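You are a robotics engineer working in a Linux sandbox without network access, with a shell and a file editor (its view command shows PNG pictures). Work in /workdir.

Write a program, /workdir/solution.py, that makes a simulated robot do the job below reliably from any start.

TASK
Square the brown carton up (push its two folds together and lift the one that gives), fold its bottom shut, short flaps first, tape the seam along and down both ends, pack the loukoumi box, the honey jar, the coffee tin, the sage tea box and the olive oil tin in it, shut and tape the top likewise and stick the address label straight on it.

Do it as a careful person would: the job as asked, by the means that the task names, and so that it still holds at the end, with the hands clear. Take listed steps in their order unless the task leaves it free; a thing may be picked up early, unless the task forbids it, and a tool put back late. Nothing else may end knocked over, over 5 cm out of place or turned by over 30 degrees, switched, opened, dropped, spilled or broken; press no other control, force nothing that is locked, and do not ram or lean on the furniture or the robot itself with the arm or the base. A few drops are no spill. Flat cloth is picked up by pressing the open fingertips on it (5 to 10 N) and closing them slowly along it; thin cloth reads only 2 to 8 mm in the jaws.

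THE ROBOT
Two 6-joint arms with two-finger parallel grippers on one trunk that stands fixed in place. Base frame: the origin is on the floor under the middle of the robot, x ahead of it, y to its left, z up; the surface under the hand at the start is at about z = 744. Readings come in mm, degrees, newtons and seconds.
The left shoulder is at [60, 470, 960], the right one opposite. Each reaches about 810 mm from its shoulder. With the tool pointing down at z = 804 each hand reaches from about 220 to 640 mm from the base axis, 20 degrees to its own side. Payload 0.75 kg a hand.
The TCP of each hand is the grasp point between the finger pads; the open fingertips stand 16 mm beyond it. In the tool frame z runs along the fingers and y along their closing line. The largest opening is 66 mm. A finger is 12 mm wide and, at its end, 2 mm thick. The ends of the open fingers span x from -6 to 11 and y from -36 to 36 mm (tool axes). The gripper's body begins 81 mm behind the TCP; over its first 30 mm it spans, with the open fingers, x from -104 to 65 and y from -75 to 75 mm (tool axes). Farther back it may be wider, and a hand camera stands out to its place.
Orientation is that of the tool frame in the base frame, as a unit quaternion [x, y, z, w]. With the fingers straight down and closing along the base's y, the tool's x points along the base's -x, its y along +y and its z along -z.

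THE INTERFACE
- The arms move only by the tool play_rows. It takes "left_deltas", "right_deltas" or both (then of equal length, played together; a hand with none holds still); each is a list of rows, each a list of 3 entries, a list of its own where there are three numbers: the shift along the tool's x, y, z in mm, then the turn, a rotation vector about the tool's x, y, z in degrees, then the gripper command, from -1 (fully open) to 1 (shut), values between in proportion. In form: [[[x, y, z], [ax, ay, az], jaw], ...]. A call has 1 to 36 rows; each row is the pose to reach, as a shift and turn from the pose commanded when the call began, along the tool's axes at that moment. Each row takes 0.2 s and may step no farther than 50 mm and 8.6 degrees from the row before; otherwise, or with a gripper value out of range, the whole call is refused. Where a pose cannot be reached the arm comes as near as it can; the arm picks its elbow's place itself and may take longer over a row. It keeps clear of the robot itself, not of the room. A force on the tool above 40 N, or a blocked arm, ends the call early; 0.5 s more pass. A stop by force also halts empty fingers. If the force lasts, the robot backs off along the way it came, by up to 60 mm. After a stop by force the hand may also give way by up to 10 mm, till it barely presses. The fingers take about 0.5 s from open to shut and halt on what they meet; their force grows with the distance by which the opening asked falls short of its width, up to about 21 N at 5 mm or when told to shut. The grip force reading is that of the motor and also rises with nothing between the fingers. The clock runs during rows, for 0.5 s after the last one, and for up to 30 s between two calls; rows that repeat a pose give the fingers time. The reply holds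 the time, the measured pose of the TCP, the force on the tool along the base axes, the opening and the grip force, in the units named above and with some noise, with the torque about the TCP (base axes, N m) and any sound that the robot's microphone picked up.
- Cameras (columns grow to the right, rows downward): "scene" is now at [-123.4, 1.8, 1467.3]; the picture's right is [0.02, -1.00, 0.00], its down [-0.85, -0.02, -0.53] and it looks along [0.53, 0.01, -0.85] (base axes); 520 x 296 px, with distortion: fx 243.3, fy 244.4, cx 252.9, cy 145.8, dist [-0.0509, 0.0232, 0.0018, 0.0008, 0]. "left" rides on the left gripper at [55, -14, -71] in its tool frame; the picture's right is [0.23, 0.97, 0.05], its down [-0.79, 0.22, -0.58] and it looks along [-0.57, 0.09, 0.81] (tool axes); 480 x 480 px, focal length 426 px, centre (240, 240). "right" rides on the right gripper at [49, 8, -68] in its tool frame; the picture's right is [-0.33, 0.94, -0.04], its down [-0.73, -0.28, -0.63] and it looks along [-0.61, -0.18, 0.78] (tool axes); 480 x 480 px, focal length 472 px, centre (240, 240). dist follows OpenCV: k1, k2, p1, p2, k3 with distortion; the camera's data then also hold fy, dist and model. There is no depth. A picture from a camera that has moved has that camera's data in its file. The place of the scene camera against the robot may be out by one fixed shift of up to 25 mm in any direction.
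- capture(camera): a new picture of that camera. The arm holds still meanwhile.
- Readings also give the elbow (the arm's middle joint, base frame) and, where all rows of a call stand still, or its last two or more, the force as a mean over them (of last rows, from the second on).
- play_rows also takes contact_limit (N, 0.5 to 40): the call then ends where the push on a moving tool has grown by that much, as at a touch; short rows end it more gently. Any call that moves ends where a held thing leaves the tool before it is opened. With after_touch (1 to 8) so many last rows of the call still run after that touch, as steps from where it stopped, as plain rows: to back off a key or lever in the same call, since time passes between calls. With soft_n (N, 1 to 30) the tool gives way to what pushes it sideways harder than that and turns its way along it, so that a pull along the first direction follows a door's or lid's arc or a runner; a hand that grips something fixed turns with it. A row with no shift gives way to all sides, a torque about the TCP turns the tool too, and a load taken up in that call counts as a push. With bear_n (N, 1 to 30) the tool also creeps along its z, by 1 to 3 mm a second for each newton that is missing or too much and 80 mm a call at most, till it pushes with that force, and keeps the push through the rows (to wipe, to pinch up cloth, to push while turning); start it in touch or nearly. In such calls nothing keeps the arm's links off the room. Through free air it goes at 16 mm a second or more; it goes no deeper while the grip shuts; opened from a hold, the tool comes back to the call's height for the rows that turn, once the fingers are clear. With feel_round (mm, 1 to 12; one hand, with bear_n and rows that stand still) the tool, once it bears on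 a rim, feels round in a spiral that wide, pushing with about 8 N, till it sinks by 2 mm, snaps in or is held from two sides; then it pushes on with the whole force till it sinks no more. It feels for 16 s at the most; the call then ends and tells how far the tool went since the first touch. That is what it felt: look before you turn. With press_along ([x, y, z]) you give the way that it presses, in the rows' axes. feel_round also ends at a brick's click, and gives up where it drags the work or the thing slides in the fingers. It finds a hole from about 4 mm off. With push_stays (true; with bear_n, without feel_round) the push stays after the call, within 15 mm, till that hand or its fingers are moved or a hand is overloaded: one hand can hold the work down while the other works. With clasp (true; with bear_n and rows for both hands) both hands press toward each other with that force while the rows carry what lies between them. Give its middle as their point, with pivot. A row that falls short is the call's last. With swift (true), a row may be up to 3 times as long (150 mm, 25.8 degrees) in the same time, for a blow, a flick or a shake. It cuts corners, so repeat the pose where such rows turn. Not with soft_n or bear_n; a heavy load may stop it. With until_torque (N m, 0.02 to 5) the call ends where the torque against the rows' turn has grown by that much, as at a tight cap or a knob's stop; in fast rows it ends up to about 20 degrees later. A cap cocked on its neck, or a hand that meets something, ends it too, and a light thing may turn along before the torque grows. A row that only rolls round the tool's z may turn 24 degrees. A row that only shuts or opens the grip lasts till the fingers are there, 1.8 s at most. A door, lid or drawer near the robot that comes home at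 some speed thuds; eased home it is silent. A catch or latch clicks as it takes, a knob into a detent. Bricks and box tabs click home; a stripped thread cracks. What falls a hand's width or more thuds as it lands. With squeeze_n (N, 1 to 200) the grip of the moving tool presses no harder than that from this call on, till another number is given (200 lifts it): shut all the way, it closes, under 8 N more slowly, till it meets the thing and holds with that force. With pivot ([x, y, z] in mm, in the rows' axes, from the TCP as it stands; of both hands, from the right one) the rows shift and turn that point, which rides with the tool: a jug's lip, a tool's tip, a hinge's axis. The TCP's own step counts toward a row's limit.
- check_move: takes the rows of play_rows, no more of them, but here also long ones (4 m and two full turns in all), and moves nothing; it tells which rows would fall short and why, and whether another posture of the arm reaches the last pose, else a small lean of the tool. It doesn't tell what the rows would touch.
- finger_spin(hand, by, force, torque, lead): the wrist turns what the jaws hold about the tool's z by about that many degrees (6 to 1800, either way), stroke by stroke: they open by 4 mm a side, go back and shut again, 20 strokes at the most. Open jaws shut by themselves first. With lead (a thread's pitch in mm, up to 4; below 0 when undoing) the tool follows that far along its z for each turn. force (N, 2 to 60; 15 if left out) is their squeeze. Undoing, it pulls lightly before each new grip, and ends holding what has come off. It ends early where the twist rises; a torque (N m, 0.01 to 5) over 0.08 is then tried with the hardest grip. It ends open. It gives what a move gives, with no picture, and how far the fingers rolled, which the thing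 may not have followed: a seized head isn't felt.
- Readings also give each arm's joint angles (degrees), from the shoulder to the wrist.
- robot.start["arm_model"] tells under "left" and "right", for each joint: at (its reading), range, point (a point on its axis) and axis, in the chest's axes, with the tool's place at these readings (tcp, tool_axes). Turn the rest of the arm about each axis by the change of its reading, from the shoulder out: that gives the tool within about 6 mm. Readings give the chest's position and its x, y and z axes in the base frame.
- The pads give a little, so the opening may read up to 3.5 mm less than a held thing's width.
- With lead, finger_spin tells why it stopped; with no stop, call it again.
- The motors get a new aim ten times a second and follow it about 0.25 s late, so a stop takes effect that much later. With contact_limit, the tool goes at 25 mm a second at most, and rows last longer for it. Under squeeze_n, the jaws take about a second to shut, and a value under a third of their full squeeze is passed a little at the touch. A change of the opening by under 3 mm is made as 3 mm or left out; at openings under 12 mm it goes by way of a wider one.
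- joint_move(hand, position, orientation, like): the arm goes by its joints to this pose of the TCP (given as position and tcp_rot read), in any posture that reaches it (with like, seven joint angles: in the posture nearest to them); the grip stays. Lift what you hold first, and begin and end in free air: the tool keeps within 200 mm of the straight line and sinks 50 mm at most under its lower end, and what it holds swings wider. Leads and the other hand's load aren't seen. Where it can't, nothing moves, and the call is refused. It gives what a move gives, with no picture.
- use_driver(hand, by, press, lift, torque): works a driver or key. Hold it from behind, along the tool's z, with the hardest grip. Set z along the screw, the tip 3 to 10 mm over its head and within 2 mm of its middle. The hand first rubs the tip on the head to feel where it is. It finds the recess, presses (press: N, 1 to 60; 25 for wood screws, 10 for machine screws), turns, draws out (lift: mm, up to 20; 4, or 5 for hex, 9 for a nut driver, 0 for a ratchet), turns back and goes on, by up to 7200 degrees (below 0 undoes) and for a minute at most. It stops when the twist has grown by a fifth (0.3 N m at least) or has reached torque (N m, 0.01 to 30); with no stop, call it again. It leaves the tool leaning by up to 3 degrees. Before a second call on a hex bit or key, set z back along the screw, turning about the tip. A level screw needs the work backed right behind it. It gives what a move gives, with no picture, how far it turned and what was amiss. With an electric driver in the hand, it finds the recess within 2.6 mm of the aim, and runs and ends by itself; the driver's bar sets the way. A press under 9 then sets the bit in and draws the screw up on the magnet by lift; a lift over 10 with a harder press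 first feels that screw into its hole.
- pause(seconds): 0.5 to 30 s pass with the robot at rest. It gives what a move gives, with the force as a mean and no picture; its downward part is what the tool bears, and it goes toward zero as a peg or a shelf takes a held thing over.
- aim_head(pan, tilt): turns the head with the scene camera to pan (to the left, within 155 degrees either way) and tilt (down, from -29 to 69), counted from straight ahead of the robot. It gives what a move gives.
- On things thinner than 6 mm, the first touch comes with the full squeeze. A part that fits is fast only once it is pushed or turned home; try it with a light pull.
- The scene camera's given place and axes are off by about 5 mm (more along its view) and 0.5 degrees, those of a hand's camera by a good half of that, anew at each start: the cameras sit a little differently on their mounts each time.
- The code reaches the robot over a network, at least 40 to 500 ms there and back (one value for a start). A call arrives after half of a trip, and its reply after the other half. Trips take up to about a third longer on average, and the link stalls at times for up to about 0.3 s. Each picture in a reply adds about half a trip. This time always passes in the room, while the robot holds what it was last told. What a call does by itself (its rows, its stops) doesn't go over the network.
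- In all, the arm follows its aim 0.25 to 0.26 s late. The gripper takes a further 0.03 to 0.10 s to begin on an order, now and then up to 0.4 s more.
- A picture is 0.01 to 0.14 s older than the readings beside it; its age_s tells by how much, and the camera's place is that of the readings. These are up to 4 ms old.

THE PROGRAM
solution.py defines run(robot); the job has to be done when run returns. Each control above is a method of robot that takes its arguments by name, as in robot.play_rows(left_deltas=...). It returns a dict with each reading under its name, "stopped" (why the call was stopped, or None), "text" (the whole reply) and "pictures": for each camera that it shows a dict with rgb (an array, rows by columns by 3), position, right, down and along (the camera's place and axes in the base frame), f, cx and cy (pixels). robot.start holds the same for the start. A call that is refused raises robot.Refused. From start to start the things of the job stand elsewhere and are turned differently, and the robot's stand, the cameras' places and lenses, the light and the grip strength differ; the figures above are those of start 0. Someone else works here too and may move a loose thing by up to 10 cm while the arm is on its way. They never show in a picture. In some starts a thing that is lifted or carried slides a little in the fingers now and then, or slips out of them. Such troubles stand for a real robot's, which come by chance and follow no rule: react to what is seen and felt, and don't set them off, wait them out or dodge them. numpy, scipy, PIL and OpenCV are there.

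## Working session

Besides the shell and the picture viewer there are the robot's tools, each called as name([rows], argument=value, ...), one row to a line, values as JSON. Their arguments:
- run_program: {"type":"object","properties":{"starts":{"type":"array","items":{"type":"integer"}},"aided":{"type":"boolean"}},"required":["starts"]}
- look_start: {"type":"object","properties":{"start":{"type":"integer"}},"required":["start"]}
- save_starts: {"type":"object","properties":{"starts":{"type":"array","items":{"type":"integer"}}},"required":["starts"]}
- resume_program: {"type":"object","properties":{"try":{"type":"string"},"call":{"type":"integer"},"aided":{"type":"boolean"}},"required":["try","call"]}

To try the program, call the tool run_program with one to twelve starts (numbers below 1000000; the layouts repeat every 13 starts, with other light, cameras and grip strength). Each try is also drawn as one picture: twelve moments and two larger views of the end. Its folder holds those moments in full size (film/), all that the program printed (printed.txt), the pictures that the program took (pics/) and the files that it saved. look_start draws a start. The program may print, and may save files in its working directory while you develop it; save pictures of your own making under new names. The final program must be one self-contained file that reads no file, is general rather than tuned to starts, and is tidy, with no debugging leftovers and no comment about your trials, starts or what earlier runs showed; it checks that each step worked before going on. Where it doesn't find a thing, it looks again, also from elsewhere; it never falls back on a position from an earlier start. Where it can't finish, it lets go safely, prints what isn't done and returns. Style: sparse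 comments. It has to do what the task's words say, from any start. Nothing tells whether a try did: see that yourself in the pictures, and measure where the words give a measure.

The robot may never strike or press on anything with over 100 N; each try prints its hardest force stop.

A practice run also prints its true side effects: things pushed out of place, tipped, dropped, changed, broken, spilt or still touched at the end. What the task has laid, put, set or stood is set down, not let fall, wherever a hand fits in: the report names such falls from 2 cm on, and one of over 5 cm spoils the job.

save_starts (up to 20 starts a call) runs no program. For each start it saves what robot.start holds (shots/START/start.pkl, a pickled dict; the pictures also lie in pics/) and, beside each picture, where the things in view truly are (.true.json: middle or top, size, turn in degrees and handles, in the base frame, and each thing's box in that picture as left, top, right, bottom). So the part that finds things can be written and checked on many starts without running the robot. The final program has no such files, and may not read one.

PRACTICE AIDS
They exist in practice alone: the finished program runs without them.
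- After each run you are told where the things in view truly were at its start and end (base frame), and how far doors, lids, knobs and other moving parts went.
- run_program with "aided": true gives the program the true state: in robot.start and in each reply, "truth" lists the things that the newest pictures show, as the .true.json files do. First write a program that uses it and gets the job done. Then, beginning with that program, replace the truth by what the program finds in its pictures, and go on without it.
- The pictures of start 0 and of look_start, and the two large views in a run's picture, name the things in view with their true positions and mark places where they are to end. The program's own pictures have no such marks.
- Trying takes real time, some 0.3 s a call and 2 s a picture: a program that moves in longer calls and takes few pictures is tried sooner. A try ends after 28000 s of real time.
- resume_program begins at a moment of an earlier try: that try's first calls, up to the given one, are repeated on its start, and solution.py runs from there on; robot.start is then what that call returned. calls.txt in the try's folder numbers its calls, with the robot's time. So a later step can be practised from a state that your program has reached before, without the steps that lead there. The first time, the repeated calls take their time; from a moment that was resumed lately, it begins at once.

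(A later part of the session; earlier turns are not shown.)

```bash
cd /workdir && cat src/shut.py src/tape.py src/label.py
```

```text
# ---------------------------------------------------------------- shutting

def pliers(c, wall, flip, splay, angle, roll, gape, push, inset=48, rise=0, dip=8):
    """One finger lies on a short flap, inset from a long wall; as the hand rolls, the other draws that wall's flap in."""
    crease, _, way, out = c.flap(RIGHT, HEAD, angle)
    inward, outside = -c.R[:, 0], c.wall(wall)[2]
    yields = c.stand > 100 and wall == BACK and 0 < angle < 70
    radius = min(66, (43 - 5 * (wall == FRONT) + 14 * yields) / max(sind(angle), 0.1))
    at = crease + (80 - inset) * np.sign(c.across @ outside) * c.across + radius * way + 2 * out + rise * Z
    R = frame(inward, x=flip * Z)
    outer = np.sign(R[:, 1] @ outside)
    edge = unit(R @ vec(.35 * flip, splay * outer, 1))
    R = rot(np.cross(edge, inward), np.degrees(np.arccos(edge @ inward))) @ R
    R = rot(np.cross(Z, inward), dip) @ rot(np.cross(outside, Z), roll) @ R
    return Way(at - R @ vec(2 - 6 * flip, -outer * (gape / 2 + 2), TIP), R, jaw_for(gape), 3 * yields * inward - push * Z)


FOLDING = (-40, 0, 36, 64, 80, 98)


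class Shutting(Packing):
    def fold_left_flap(self):
        """One open finger folds the flap down and keeps it there, while the other sets its wall square."""
        c = self.carton
        square, loose = c.but(opening=90), c.stand > 100
        square = square.moved(square.middle + c.wall(BACK)[0] - square.wall(BACK)[0])

        def on(angle, tilt, skew, roll):
            crease, along, way, out = square.flap(LEFT, HEAD, angle)
            R = leaning(tilt, c.yaw + skew, roll)
            upper = np.sign(R[2, 1]) * R[:, 1]
            radius = np.interp(angle, FOLDING[:3], (65, 50, 38) if loose else (65, 60, 58))
            if angle > 45:
                radius = (68 * upper @ c.R[:, 0] - 8 + 6 * loose) / sind(angle)
            return tip_at(crease + 38 * along + radius * way + 2 * out - 35 * upper, R, OPEN,
                          2 * (angle > 0) * c.R[:, 0] - max(angle - 54, 0) / 4 * Z)

        options = [[on(angle, *lean) for angle in FOLDING] for lean in product((38, 45, 52), (-20, -10, 0, 10, 20), (90, -90))]
        boxes = [c.boxes()] + [square.but({(LEFT, HEAD): angle}).boxes(LEFT, (LEFT, HEAD), depth=45) for angle in FOLDING[1:]]
        boxes[-1] += [square.but({(BACK, HEAD): angle}).boards()[BACK, HEAD] for angle in (30, 60, 85)]
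        ways = self.approach(self.left, options, boxes, OPEN, room=8, least=-3)
        self.carton = square.but({(LEFT, HEAD): 90})
        self.move(self.left, *ways, step=8)
        self.spy()

    def prop_and_fold(self):
        """The right fingertips keep the carton from sliding away as the left flap is folded."""
        c = self.carton
        p, _, out, *_ = c.wall(RIGHT)
        options = [[tip_at(p + away * out + up * Z, leaning(tilt, heading(-out), roll)) for away, up in ((40, 80), (30, 10), (9, 10))]
                   for tilt, roll in product((25, 40, 55), (0, 180))]
        ways = self.approach(self.right, options, c.boxes(RIGHT, depth=40), OPEN, room=8)
        self.check_carton()
        self.move(self.right, *ways, step=10)
        self.fold_left_flap()
        self.move(self.right, ways[0], back(ways[0], 20, 60))
        self.see_carton()

    def hold_back_flap(self):
        c, arm = self.carton, self.left
        angles = np.interp((0, 0.7, 1), (0, 1), (c.flaps[BACK, HEAD] - 35, 90))

        def on(angle, R):
            crease, along, way, out = c.flap(BACK, HEAD, angle)
            return tip_at(crease + 80 * along + 48 * way + 2 * out, R, SHUT, -12 * (angle == 90) * Z)

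        options = [[on(angle, leaning(tilt, c.yaw + skew, roll)) for angle in angles]
                   for tilt, skew, roll in product((35, 45, 55, 64), range(-45, 61, 15), range(0, 360, 45))]
        boxes = [c.boxes((BACK, HEAD), depth=45) for _ in angles]
        boxes[-1] += [c.but({(FRONT, HEAD): angle}).boards()[FRONT, HEAD] for angle in (30, 60, 85)]
        self.move(arm, *self.approach(arm, options, boxes, SHUT, room=8, least=-3), step=8)
        self.carton = c.but({(wall, HEAD): 90 for wall in (LEFT, RIGHT, BACK)})

    def fold_long_flap(self, wall):
        """The left hand keeps down what is folded, the right one draws the flap in."""
        c, arm = self.carton, self.right
        angles = FOLDING if wall == BACK else np.linspace(65, 98, 6)
        press = [(f, 10, 66, 12 * max(0, k - 2) / 3, 48, 0, min(8 + 0.3 * (98 - f), 29)) for k, f in enumerate(angles)]
        fold = [(98, *s) for s in ((50, 66, 14), (85, 66, 14), (88, 48, 14), (88, 32, 14), (88, 32, 14), (70, 32, 7, 58, 4),
                                   (45, 42, 5, 84, 10, 15), (20, 62, 5, 112, 15, 25), (0, 66, 10, 118, 17, 33))]
        kinds = list(product((1, -1), (0.4, 0.25, 0.1)))
        options = [[pliers(c, wall, *kind, *s) for s in press + fold] for kind in kinds]
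        ways = self.approach(arm, [[back(ways[0], 45)] + ways for ways in options], [c.boxes()] + [[]] * 15, OPEN,
                             costs=np.array([10 * (0.4 - splay) for _, splay in kinds]))
        self.check_carton()
        self.move(arm, ways[0], step=9, free=True)
        self.move(arm, *ways[1:6], step=8)
        self.spy()
        self.move(arm, *ways[6:], step=6, turn=5)
        self.spy()
        self.carton = c.but({(w, HEAD): 90 for w in (LEFT, RIGHT, wall)})

    def fold_flaps(self):
        left, right = self.arms
        if self.carton.flaps[BACK, HEAD] < 30:
            if self.carton.flaps[LEFT, HEAD] < 85:
                self.prop_and_fold()
            self.fold_long_flap(BACK)
            self.move(left, back(left.aim, 10, 5), back(left.aim, 25, 55), step=10)
            self.hold_back_flap()
            self.move(right, back(right.aim, 0, 20), back(right.aim, 70, 20), step=14)
        else:
            self.hold_back_flap()
        self.see_carton()
        self.fold_long_flap(FRONT)
        self.move_both({arm: [back(arm.aim, 0, 20), back(arm.aim, 20, 85)] for arm in self.arms}, step=12)
        self.carton = self.carton.folded(52, 86, 52)
        self.see_carton()


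# ---------------------------------------------------------------- taping

class Taping(Shutting):
    def gun_path(self, inward, first, swing):
        """From the gun's place up till it hangs from the jaws, and down; it turns in them while its nose rests on the table."""
        home = self.things[GUN]
        nose = vec(*home.p[:2], self.table) + turn_z(home.yaw) @ (HANDLE + 200 * X)
        near = inward * unit((shoulder("right") - home.p) * [1, 1, 0])
        steps = ((85, 0, 0, first, 0), (40, 0, 0, first, 0), (0, 0, 0, first, 0), (80, 0, 0, (first + 45) / 2, swing / 2),
                 (156, 0, 0, 45, swing), (206, 0, .4, 28, swing), (246, 0, 1, 0, swing),
                 (246, 0, .3, 50, swing), (160, -5, 0, 50, swing), (95, 22, 0, (first + 50) / 2, swing / 2))
        return [Way(nose - (182 + 0.4 * first + draw) * turn_z(home.yaw + turn)[:, 0] + (up + 8 - first / 11) * Z + share * near,
                    leaning(tilt, home.yaw + turn)) for up, draw, share, tilt, turn in steps]

    def take_gun(self):
        arm = self.right
        self.see_thing(GUN)
        lying = self.room.pop(GUN)
        kinds = grid((0, 50, 100, 160, -50), (45, 35, 25, 12, 0), (0, 20, -20))
        self.gun_ways, q = self.choose(arm, [self.gun_path(*kind) for kind in kinds], self.carton.boxes(), 66,
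                                       np.abs(kinds - [0, 30, 0]) @ [0.02, 0.07, 0.15])
        self.travel(arm, q[0], self.carton.boxes() + lying, OPEN)
        self.check_thing(GUN)
        self.move(arm, self.gun_ways[1], step=12, free=True)
        self.move(arm, self.gun_ways[2], step=10)
        self.grasp(arm, "tape gun", 22, 5)
        arm.load, arm.load_at = 2.0, vec(-40, 16, 40)
        self.move(arm, *self.gun_ways[3:5], step=8)
        arm.load, arm.load_at = 3.5, vec(0, 16, 125)
        self.move(arm, *self.gun_ways[5:7], step=12)
        self.see_gun()

    def gun_way(self, roller, lean, toward, push=NO_PUSH):
        """The roller at this place, its axis level, the handle leaning toward a heading."""
        p, R = self.gun
        go = turn_z(toward)[:, 0]
        axis = np.cross(Z, go)
        tool = rot(axis, lean) @ np.column_stack([-Z, -go, axis]) @ R.T
        self.right.push_at = p + R @ ROLLER
        return Way(roller - tool @ self.right.push_at, tool, push=push)

    def swing_gun(self, roller, lean):
        """Brings the roller over the carton with the gun hanging all the way."""
        (p, R), aim, c = self.gun, self.right.aim, self.carton
        nose, _, axis = (aim.R @ R).T
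        go = unit(np.cross(axis, Z))
        now = np.r_[aim.p + aim.R @ (p + R @ ROLLER), np.degrees(np.arctan2(-nose @ go, -nose[2])), heading(go)]
        goal = np.r_[roller, lean, now[4] + wrap(c.yaw - now[4])]
        vias = [goal + np.r_[c.R @ vec(s, 10, n), -less, 0] for s, n, less in product((170, 230), (0, -50, -100), (10, 25))]
        options = [[self.gun_way(g[:3], *g[3:]) for g in (*np.linspace(now, via, 6)[1:], *np.linspace(via, goal, 6)[1:])]
                   for via in vias]
        ways, _ = self.choose(self.right, options, c.boxes(), least=-8, here=True)
        self.move(self.right, *ways, step=18, turn=4, free=True)

    def put_gun_back(self):
        arm, ways = self.right, self.gun_ways
        self.move(arm, *ways[6:9], step=14, turn=4)
        arm.load, arm.load_at = 2.0, vec(-40, 16, 40)
        self.move(arm, ways[9], back(ways[2], 0, 2), step=8)
        arm.load, arm.push_at, arm.held, self.gun = 0.0, np.zeros(3), [], None
        self.jaws(arm, OPEN)
        self.move(arm, back(ways[2], 0, 100))
        self.see_thing(GUN)

    def hold_seam(self):
        c, arm = self.carton, self.left
        kinds = grid((45, 60, 68), (0, 12, 25), (0, 180))
        options = [[tip_at(c.middle + (55 + up) * Z - (90 - 33 * sind(skew)) * c.R[:, 0], leaning(tilt, c.yaw + skew, roll),
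                           push=-push * Z) for up, push in ((80, 0), (40, 0), (0, 4), (0, 12))] for tilt, skew, roll in kinds]
        shut = c.folded(90, 90, 90)
        boxes = [c.boxes(), [], [], touched(shut.boxes(), 60)]
        ways = self.approach(arm, options, boxes, OPEN, costs=0.25 * kinds[:, 1], room=8, least=-2)
        self.check_carton()
        self.move(arm, *ways, step=8)
        self.carton = shut
        c = self.see_carton()
        expect(abs((arm.tip - c.middle) @ c.across) < 20, "the left hand does not hold both flaps down")

    def lay_strip(self):
        """Tape from beyond the seam's middle to its right end and down that wall."""
        self.take_gun()
        self.hold_seam()
        c, arm = self.carton, self.right
        a, top = c.R[:, 0], c.middle + 64.5 * Z
        self.swing_gun(top - 40 * a + 35 * Z, 38)
        self.see_gun()

        def way(s, z, lean, down=0, against=0):
            return self.gun_way(top + s * a + z * Z, lean, c.yaw, -down * Z - against * a)

        def roll(*steps):
            self.move(arm, *[way(*step) for step in steps], step=6, turn=4)

        roll((-40, 4, 38))
        level = 0
        for s in (-40, -40, -38, 0, 122):
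            roll((s, level, 37.2 - s / 54, 7))
            level -= np.clip(1.3 * (arm.aim.p - arm.p)[2], -1, 3) * (s < 100)
        self.spy()
        leans = vec(88, 85, 82, 79)
        options = [[way(128, -1, 52), way(120, -26, lean), way(120, -60, lean)] for lean in leans]
        ways, _ = self.choose(arm, options, costs=88 - leans, mate=False, here=True)
        lean, wall = leans[options.index(ways)], 134
        roll((128, level / 2 - 1, 52, 4, 1), (137, -8, 74, 1, 1), (139, -26, lean, 1))
        for z in (-26, -28, -39, -50, -60):
            roll((wall, z, lean, 1, 6.5))
            wall -= np.clip(1.3 * (arm.aim.p - arm.p) @ a, -1, 6)
        self.debug(lean, wall, level)
        self.spy()
        roll((160, -59, lean - 5), (175, -60, 30), (235, -45, 15))
        self.move(self.left, back(self.left.aim, 0, 15), back(self.left.aim, 40, 80))
        self.put_gun_back()
        self.check_strip()

    def check_strip(self):
        c = self.carton
        self.face(self.right, c.middle + c.R @ vec(300, -200, 0), c.middle + c.R @ vec(80, -45, 0), c.boxes())
        self.see_carton()
        patches = [(range(s, s + 40, 3), [-52.5], side * np.arange(5, 11)) for s in (-20, 65) for side in (1, -1)]
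        patches.append(([124], range(-33, -20, 2), range(-8, 9, 2)))
        warmth = [self.contrast(grid(s, z, n), grid(s, z, (-62, -54, -46, 46, 54, 62)), [1, -0.5, 0]) for s, z, n in patches]
        self.debug(100 * vec(*warmth))
        expect(min(warmth) > 0.035, "the tape does not lie along the seam and down the end")


# ---------------------------------------------------------------- the label

def pinch(at, along, dip, skew, flip):
    """The fingertips at this place on a label that runs on along a level direction, sloping down by dip."""
    return tip_at(at, rot(np.cross(Z, along), dip) @ turn_z(skew) @ frame(along, y=flip * Z))


def label_model(at, yaw, slope, loose):
    """at is the place at which the fingertips hold it."""
    def shape(x):
        R = turn_z(x[2]) @ turn_y(x[3])
        return [corners(vec(*x[:2], at[2]) + 40 * R[:, 0], R, (114, 76, 0.2))]

    return Model(shape, [*at[:2], yaw, slope], [8, 8, 10, loose], "white", "glare")


class Labelling(Taping):
    def label_place(self, side):
        return self.carton.middle + 36 * side * self.carton.R[:, 2] + 52.5 * Z

    def plan_laying(self, hold, mate=None):
        """The label's far end comes down first; also gives the side of the seam."""
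        a, kinds = self.carton.R[:, 0], list(product((1, -1), (16, 22, 30)))
        options = [[pinch(self.label_place(side) + (57 - 96 * cosd(slope)) * a + (96 * sind(slope) + up) * Z, a, dip, *hold)
                    for slope, up in ((dip + 15, 50), (dip + 15, 18), (dip + 15, 0), (22, 0), (13, 0), (6, 0))]
                   for side, dip in kinds]
        ways, q = self.choose(self.left, options, touched(self.carton.boxes(), 30), 0,
                              np.array([0.2 * dip for _, dip in kinds]), mate=mate)
        return ways, q, kinds[options.index(ways)][0]

    def take_label(self):
        arm, c, label = self.left, self.carton, self.see_thing(LABEL)
        u = turn_z(wrap(label.yaw + 90, 180))[:, 0]
        at, kinds, costs = label.p - 40 * u, [], []
        for hold in product(range(-45, 31, 15), (1, -1)):
            with suppress(Trouble):
                self.plan_laying(hold, mate=False)
                kinds += [(dip, *hold) for dip in (12, 22, 32)]
                costs += [0.05 * (dip + abs(hold[0])) - self.rating[0] for dip in (12, 22, 32)]
        options = [[pinch(at + s * u + z * Z, u, dip + more, *hold) for s, z, more in
                    ((-50, 50 * sind(dip), 0), (-25, 25 * sind(dip), 0), (0, 0, 0), (4, 25, 8), (25, 65, 15), (45, 130, 15))]
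                   for dip, *hold in kinds]
        lying = self.room.pop(label.name)
        ways, q = self.choose(arm, options, c.boxes(), 30, np.array(costs), room=8, least=0)
        self.travel(arm, q[0], c.boxes() + lying, jaw_for(30))
        self.check_thing(LABEL)
        self.move(arm, ways[1], step=10, free=True)
        self.move(arm, ways[2], step=8)
        self.jaws(arm, SHUT, 8)
        self.move(arm, *ways[3:], step=5)
        self.label = kinds[options.index(ways)][1:]

    def see_label(self, at, slope, loose):
        """By how much the label lies off this place, and off the carton's length."""
        model = label_model(at, self.carton.yaw, slope, loose)
        fit([model], [self.look(), self.look(self.right)], (24, 18, 12, 8, 5, 4))
        self.debug("label", 100 * model.match, model.tries, model.x - model.mean)  # DEV
        if model.match < 0.25:
            self.label = None
            raise Trouble("the label is not where it should be")
        return vec(*model.x[:2], at[2]) - at, model.x[2] - self.carton.yaw

    def watch_label(self, side):
        at = self.label_place(side)
        self.face(self.right, at + 130 * self.carton.R[:, 0] + 240 * Z, at, self.carton.boxes())

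    def bring_label(self):
        """Holds the label over its place; gives the path that lays it down straight, and the side of the seam."""
        arm, c = self.left, self.see_carton()
        ways, q, side = self.plan_laying(self.label)
        axes = pinch(c.p, X, 0, *self.label).R.T
        arm.held = [(*(TIP * Z + axes @ vec(s, n, -s / 4)), 18) for s, n in product((20, 50, 80), (-22, 22))]
        self.travel(arm, q[0], c.boxes(), pace=0.6)
        self.watch_label(side)
        self.check_carton()
        self.move(arm, ways[1], step=8, free=True)
        arm.held = []
        off, askew = self.see_label(arm.tip, 35, 10)
        return [tip_at(w.p + TIP * w.R[:, 2] - off, turn_z(-askew) @ w.R) for w in ways[1:]], side

    def lay_label(self):
        if not self.label:
            self.take_label()
        ways, side = self.bring_label()
        left, right, c, a = self.left, self.right, self.carton, self.carton.R[:, 0]
        self.move(left, *ways, step=4)

        def presses(R, *places):
            return [tip_at(self.label_place(side) + s * a + up * Z, R, push=-push * Z)
                    for s in places for up, push in ((14, 0), (0, 0), (0, 8), (0, 8), (0, 8), (0, 0), (14, 0))]

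        leans = [leaning(tilt, c.yaw + 180, roll) for tilt, roll in product((0, 15, 30), (0, 180))]
        options = [[back(presses(R, 42)[0], 0, 50)] + presses(R, 42, 18) for R in leans]
        ways = self.approach(right, options, touched(c.boxes(), 30), jaw_for(40), room=8)
        self.move(right, *ways[:-2], step=7)
        self.label = None
        self.move(left, *[back(left.aim, 0, 7, jaw_for(16))] * 4, back(left.aim, 60, 0), back(left.aim, 90, 70), step=7)
        self.move(right, *ways[-2:], *presses(ways[0].R, -2, -20, -36, -50, 52), step=7)
        self.move(right, back(right.aim, 0, 70))
        return side

    def check_label(self, side):
        self.watch_label(side)
        off, askew = self.see_label(self.label_place(side) - 40 * self.carton.R[:, 0], 0, 0.1)
        expect(norm(off) < 25 and abs(askew) < 8, "the label is not straight")
```

```bash
cd /workdir && cat off.py pick.py ed.py && ./lr 109:171 405 450
```

```text
import pickle,sys,os,glob
from sheet import rundir
from mont import mont
for f in ('kin','calib','motion','plan','carton','fit','sight','square','turn','pack','shut','tape','label','job'): exec(open(f'/workdir/src/{f}.py').read())
np.set_printoptions(precision=1,suppress=True,linewidth=190)
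def views(run):
    out={}
    for d in pickle.load(open(rundir(run)+'/views.pkl','rb')):
        v=View.__new__(View);v.__dict__.update(d);out[v.n]=v
    return out
def ortho(v,o,e1,e2,r1,r2,s=3,grid=20):
    A,B=np.meshgrid(np.arange(r1[0],r1[1],1/s),np.arange(r2[1],r2[0],-1/s))
    u=v.project(o+A.reshape(-1,1)*e1+B.reshape(-1,1)*e2).astype(np.float32).reshape(*A.shape,2)
    im=cv2.remap(v.rgb[:,:,::-1],u,None,cv2.INTER_CUBIC);im=(255*(im/255.)**.7).astype(np.uint8);g=im.copy()
    for k in range(-1000,1000,grid):
        x=int((k-r1[0])*s);y=int((r2[1]-k)*s)
        cv2.line(g,(x,0),(x,9999),(0,255,0),1);cv2.line(g,(0,y),(9999,y),(0,255,0),1)
    im=cv2.addWeighted(im,.75,g,.25,0)
    for k in range(-1000,1000,grid):
        cv2.putText(im,str(k),(int((k-r1[0])*s),10),0,.35,(0,255,255));cv2.putText(im,str(k),(0,int((r2[1]-k)*s)),0,.35,(0,255,255))
    return im
import json
def shot(st):
    S=pickle.load(open(f'/workdir/shots/{st}/start.pkl','rb'));TR={}
    for f in glob.glob(f'/workdir/shots/{st}/pics/*.true.json'):
        d=json.load(open(f))
        for t in (d if isinstance(d,list) else d['things']): TR[t['name']]=t
    return S,TR
def cal(s):
    d=pickle.load(open(f'/workdir/cal/{s}.pkl','rb'));V=[]
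    for k in d['V']:
        v=View.__new__(View);v.__dict__.update(k);v.told=(v.p,v.R);v.maps={};V.append(v)
    d['V']=V;return d
def crop(v,m,size=240,reach=4,paint=False,pad=1.25):
    P=m.points(m.x);W,n=outline(v,m.shape(m.x),m.covered)
    if len(n)<8: return None
    u=W@v.project(P);c=(u.min(0)+u.max(0))/2;w=np.ptp(u,axis=0).max()*pad+10;k=size/w
    A=np.array([[k,0,size/2-k*c[0]],[0,k,size/2-k*c[1]]])
    src=(255*(v.rgb[:,:,::-1]/255.)**.75).astype(np.uint8) if not paint else np.dstack([(painted(v,m.paints)*255).astype(np.uint8)]*3)
    src=src.copy();src[~v.free]=src[~v.free]//2+np.uint8([60,0,60])
    im=cv2.warpAffine(src,A,(size,size),flags=cv2.INTER_CUBIC)
    for p in u: cv2.circle(im,tuple((p*k+A[:,2]).round().astype(int)),1,(0,255,0),-1)
    for p in edges(v,m,reach)[2]: cv2.circle(im,tuple((p*k+A[:,2]).round().astype(int)),0,(0,0,255),-1)
    cv2.putText(im,str(getattr(v,'n',''))+(v.hand or 's')[0],(2,12),0,.45,(0,255,255));return im
class NoRobot:
    class Refused(Exception): pass
    def __init__(s,st): s.start=shot(st)[0]
def stock(s,cls=None):
    d=cal(s);V=d['V'];g=(cls or Sight)(NoRobot(s));g.table=744.;g.cameras=Cameras(d['trims'],d['cov']);return (g,V,d['TR'],*g.take_stock(V))
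def job(s):
    g=Job.__new__(Job);vars(g).update(pickle.load(open(f'/workdir/cal/g{s}.pkl','rb')));return g
WHY=[]
def why(g=None):
    """explain failures of choose"""
    old=Planner.choose
    def new(s,arm,options,boxes=(),width=None,*a,**k):
        try: return old(s,arm,options,boxes,width,*a,**k)
        except Trouble as e:
            if not options: raise
            p,R=np.array([[w.p for w in o] for o in options]),np.array([[w.R for w in o] for o in options]);q=postures(arm.name,p-arm.trim[6:9],R);q=q.reshape(-1,*q.shape[2:])
            m=margin(q-arm.trim[:6]).min(-1);ok=(m>2.5)&(np.abs(q[...,4]).min(-1)>8)&(np.abs(np.diff(q,axis=1)).max((1,2),initial=0)<75)
            if not ok.any(): qq=q[m.argmax()];mm=np.minimum(qq-LIMITS[:,0],LIMITS[:,1]-qq);WHY.append((arm.name[0],'lim',round(m.max()),*map(int,np.unravel_index(mm.argmin(),mm.shape))));raise
            best=None
            for qq in q[ok][:60]:
                worst=[]
                for i,x in enumerate(qq):
                    c,r,l=arm_balls(arm,x,arm.width if width is None else width)
                    bs=boxes[i] if len(boxes) and isinstance(boxes[0],list) else boxes
                    for n,b in [('platform',PLATFORM)]+[(n,b) for n,v in s.room.items() for b in v]+list(enumerate(bs)):
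                        d=np.where(l>b.touch,distance(c,[b])-r,999);worst.append((round(d.min()),i,str(n),int(d.argmin())))
                    d=np.where(l>30,c[:,2]-r-s.table,999);worst.append((round(d.min()),i,'table',int(d.argmin())))
                best=max(best or min(worst),min(worst))
            WHY.append((arm.name[0],best[2][:4],best[0],best[1],best[3]));raise
    Planner.choose=new
DEV={}
_d=open('/workdir/src/dev.py').read()
exec(_d[_d.index('def ff('):_d.index('_call, _look')]+_d[_d.index('NAMES ='):_d.index('_fit = fit')])

def tr(f):
    WHY.clear()
    try: f();return 'ok'
    except Trouble as e: return ' / '.join(ff2(max([w for w in WHY if w[0]==h],key=lambda w:w[2])) for h in 'lr' if any(w[0]==h for w in WHY)) or str(e)
def ff2(w): return ' '.join(map(str,w))
def state(d,n=None):
    d=f'/tmp/dry{d}' if isinstance(d,int) else rundir(d);S=pickle.load(open(d+'/states.pkl','rb'));g=Job.__new__(Job);v,DEV['off']=pickle.loads(S[max(S) if n is None else n]);vars(g).update(v);return g
def seen(run,n=10**6):
    S=[s for s in pickle.load(open(rundir(run)+'/seen.pkl','rb')) if s[1]<n][-1]
    g=Job.__new__(Job);d,DEV['off']=pickle.loads(S[2]);vars(g).update(d);return g
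Job.debug=Job.spy=lambda *a:None
#!/usr/bin/env python3
"""pick.py RUN cols scale n1 n2 ... : chosen pictures"""
import sys,cv2,numpy as np,pickle,os
from mont import mont
from sheet import rundir
V=pickle.load(open(rundir(sys.argv[1])+'/views.pkl','rb'));ims=[]
for n in map(int,sys.argv[4:]):
    v=V[n] if n<0 else min(V,key=lambda v:abs(v['n']-n));im=v['rgb'][:,:,::-1];c=v['hand'] or 'scene'
    if v['hand']: im=np.rot90(im,int(np.round(np.degrees(np.arctan2(v['R'][2,0],-v['R'][2,1]))/90))).copy()
    else:
        q=(np.array([400,-150,850])-v['p'])@v['R'];u=q[:2]/q[2]*v['focal']+v['centre'];w=int(v['focal'][0]*float(os.environ.get('Z',0.75)))
        im=cv2.resize(cv2.getRectSubPix(im.copy(),(w,w),tuple(u)),(480,480),interpolation=cv2.INTER_CUBIC)
    im=(255*(im/255.)**0.75).astype(np.uint8);cv2.putText(im,str(v['n'])+c[0],(3,26),0,1,(0,255,255),2);ims.append(im)
mont(ims,'/workdir/v/a.png',int(sys.argv[2]),float(sys.argv[3]))
def sub(f,a,b,n=1):
    s=open('/workdir/src/'+f+'.py').read();assert a in s,(f,a);open('/workdir/src/'+f+'.py','w').write(s.replace(a,b,n))
def put(f,text):
    """replaces the def of that name (method or function)"""
    import re
    s=open('/workdir/src/'+f+'.py').read();text=text.strip('\n')+'\n'
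    ind,name=re.match(r'( *)def (\w+)',text).groups()
    m=re.search(rf'^{ind}def {name}\(.*\n(?:\n*{ind} .*\n)*',s,re.M);assert m,name
    open('/workdir/src/'+f+'.py','w').write(s[:m.start()]+text+s[m.end():])
def cut(f,name):
    import re
    s=open('/workdir/src/'+f+'.py').read();m=re.search(rf'^( *)def {name}\(.*\n(?:\n*\1 .*\n)*\n?',s,re.M);open('/workdir/src/'+f+'.py','w').write(s[:m.start()]+s[m.end():])
405 l p [390 25 810] e [-0.2 0.2 0.2] F [0 0 4] w 65.9
406 l p [390 25 912] e [0.2 -0.4 1.1] F [1 -1 -6] w 65.9
 chose l 0 of 1 score -0.5 gap 167.1 tilt 0 toward -180 [-2 -17 111 0 85 -2]
407 l p [331 480 1042] e [1.2 0 2.1] F [8 0 2] w 65.9
 T 408 coffee tin 390 25 782 0.86/40 err 0 0 0 tilt 0
 chose r 10 of 36 score -2.3 gap 22.2 tilt 32 toward 143 [21 37 90 28 73 -135]
409 r p [389 26 887] e [-1 1 3.3] F [1 2 3] w 65.5
 dbg still 91 171 0 0 0
411 r p [389 26 845] e [-0.7 0.7 1 ] F [2 1 4] w 65.5
 conf 412 0 -1 0 0.91/99 true 0 0 0
413 r p [391 24 809] e [0.8 -0.6 0.4] F [2 1 4] w 65.5
414 r p [391 23 807] e [0.5 -1.1 -2.3] F [5 4 4] w 50.3
415 r p [413 -239 1017] e [0 -0.6 2.6] F [10 5 -1] w 50.3
416 r p [412 -240 889] e [-0.5 -1.3 -1.5] F [2 1 2] w 50.3
417 r p [414 -239 816] e [0.8 -0.6 0.4] F [2 0 3] w 50.3
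418 r p [413 -239 815] e [0.6 -0.1 -0.4] F [3 1 3] w 64.4
419 r p [412 -238 1016] e [-0.6 0.8 1.2] F [1 1 -5] w 64.4
 in lou(74 23) y74 t0 z3 cof(7 -41) y38 t0 z-1
 C 421 (452 -230 800) y-89 t0 o94 H[-1 1 1 3] 0.92/266 err (-2 -1 0) y-0.4 o1 H[0 1 1 3]
== 421 pack sage tea box 1187s
 T 422 sage tea box 527 33 780 0.74/40 err 0 0 0 tilt 0
== 422 bring_near 1188s
== 422 draw_out 1188s
 chose r 0 of 1 score -1.2 gap 136.1 tilt 0 toward -180 [-2 -17 112 0 85 -2]
423 r p [331 -480 1040] e [1 -0.1 -0.3] F [7 0 4] w 64.4
 chose l 50 of 96 score -18.9 gap -3.4 tilt 32 toward -2 [56 52 48 -29 63 40]
424 l p [504 38 882] e [-4.4 -1.8 1.2] F [-8 10 1] w 65.9
425 TROUBLE draw_out the sage tea box has moved
 in lou(74 23) y74 t0 z3 cof(7 -41) y38 t0 z-1
== 426 let_go 1198s
427 l p [509 40 882] e [0.7 -0.7 1.3] F [-8 8 2] w 65.9
428 r p [330 -480 1040] e [0.4 -0.3 0.2] F [8 1 3] w 64.4
 chose l 0 of 1 score -0.6 gap 167.1 tilt 0 toward -180 [-2 -17 111 0 85 -2]
429 l p [331 482 1040] e [1 1.7 0.3] F [8 0 2] w 65.9
 chose l 32 of 270 score -8.7 gap 68.1 tilt 59 toward -103 [41 31 53 54 70 66]
430 l p [401 -25 1117] e [-0.4 0.1 -0.4] F [-9 8 -3] w 65.9
 chose r 14 of 270 score -0.8 gap 37.9 tilt 9 toward 118 [3 -1 89 8 95 -73]
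432 r p [403 -427 1074] e [-0.3 -0.1 0.5] F [-8 -1 -5] w 64.4
 chose l 0 of 1 score -0.7 gap 167.1 tilt 0 toward -180 [-2 -17 111 0 85 -2]
434 l p [330 481 1040] e [0.2 1.1 0.1] F [8 0 2] w 65.9
 chose r 0 of 1 score -0.7 gap 26.4 tilt 0 toward -180 [-2 -17 112 0 85 -2]
435 r p [331 -481 1041] e [0.5 -1.1 1 ] F [7 -0 3] w 64.4
 C 436 (453 -230 800) y-89 t0 o93 H[0 1 1 1] 0.91/674 0.75/651 err (-2 -1 0) y0.0 o0 H[1 1 1 nan]
 C 437 (452 -230 800) y-89 t0 o94 H[0 1 1 2] 0.94/284 err (-2 -1 0) y-0.2 o1 H[0 1 1 nan]
== 437 pack sage tea box 1221s
== 437 seek sage tea box 1221s
 chose l 5 of 270 score -1.0 gap 93.2 tilt 20 toward 0 [42 36 61 -14 69 -86]
439 l p [511 121 945] e [-0.4 0.1 -0.7] F [-10 8 -1] w 65.9
 chose l 6 of 270 score -1.0 gap 77.0 tilt 56 toward 24 [66 46 58 -56 82 -69]
441 l p [433 36 942] e [-0.8 -2.5 -0.3] F [-7 14 -1] w 65.9
 chose l 0 of 1 score -0.7 gap 167.1 tilt 0 toward -180 [-2 -17 111 0 85 -2]
443 l p [329 480 1041] e [-0.9 0.1 0.6] F [8 1 3] w 65.9
 T 443 sage tea box 527 33 780 0.70/40 0.74/40 None
== 443 bring_near 1234s
== 443 draw_out 1235s
 chose l 70 of 96 score -19.1 gap -3.4 tilt 32 toward -2 [56 52 47 -29 64 41]
444 l p [507 39 882] e [-1.2 -1.3 0.7] F [-9 12 1] w 65.9
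445 TROUBLE draw_out the sage tea box has moved
 in lou(73 23) y74 t0 z3 hon(-73 -39) y-20 t0 z3 cof(7 -41) y38 t0 z-1
== 446 let_go 1240s
447 l p [509 40 882] e [0.7 -0.5 1 ] F [-10 11 0] w 65.9
448 r p [331 -482 1040] e [0.5 -1.5 0.1] F [9 -1 3] w 64.4
 chose l 0 of 1 score -0.6 gap 167.1 tilt 0 toward -180 [-2 -17 111 0 85 -2]
449 l p [330 479 1040] e [-0.2 -0.5 -0.2] F [8 -0 2] w 65.9
 chose l 32 of 270 score -8.7 gap 68.1 tilt 59 toward -103 [41 31 53 54 70 66]
450 l p [402 -24 1117] e [0.1 1.4 -0.5] F [-10 9 -5] w 65.9
```

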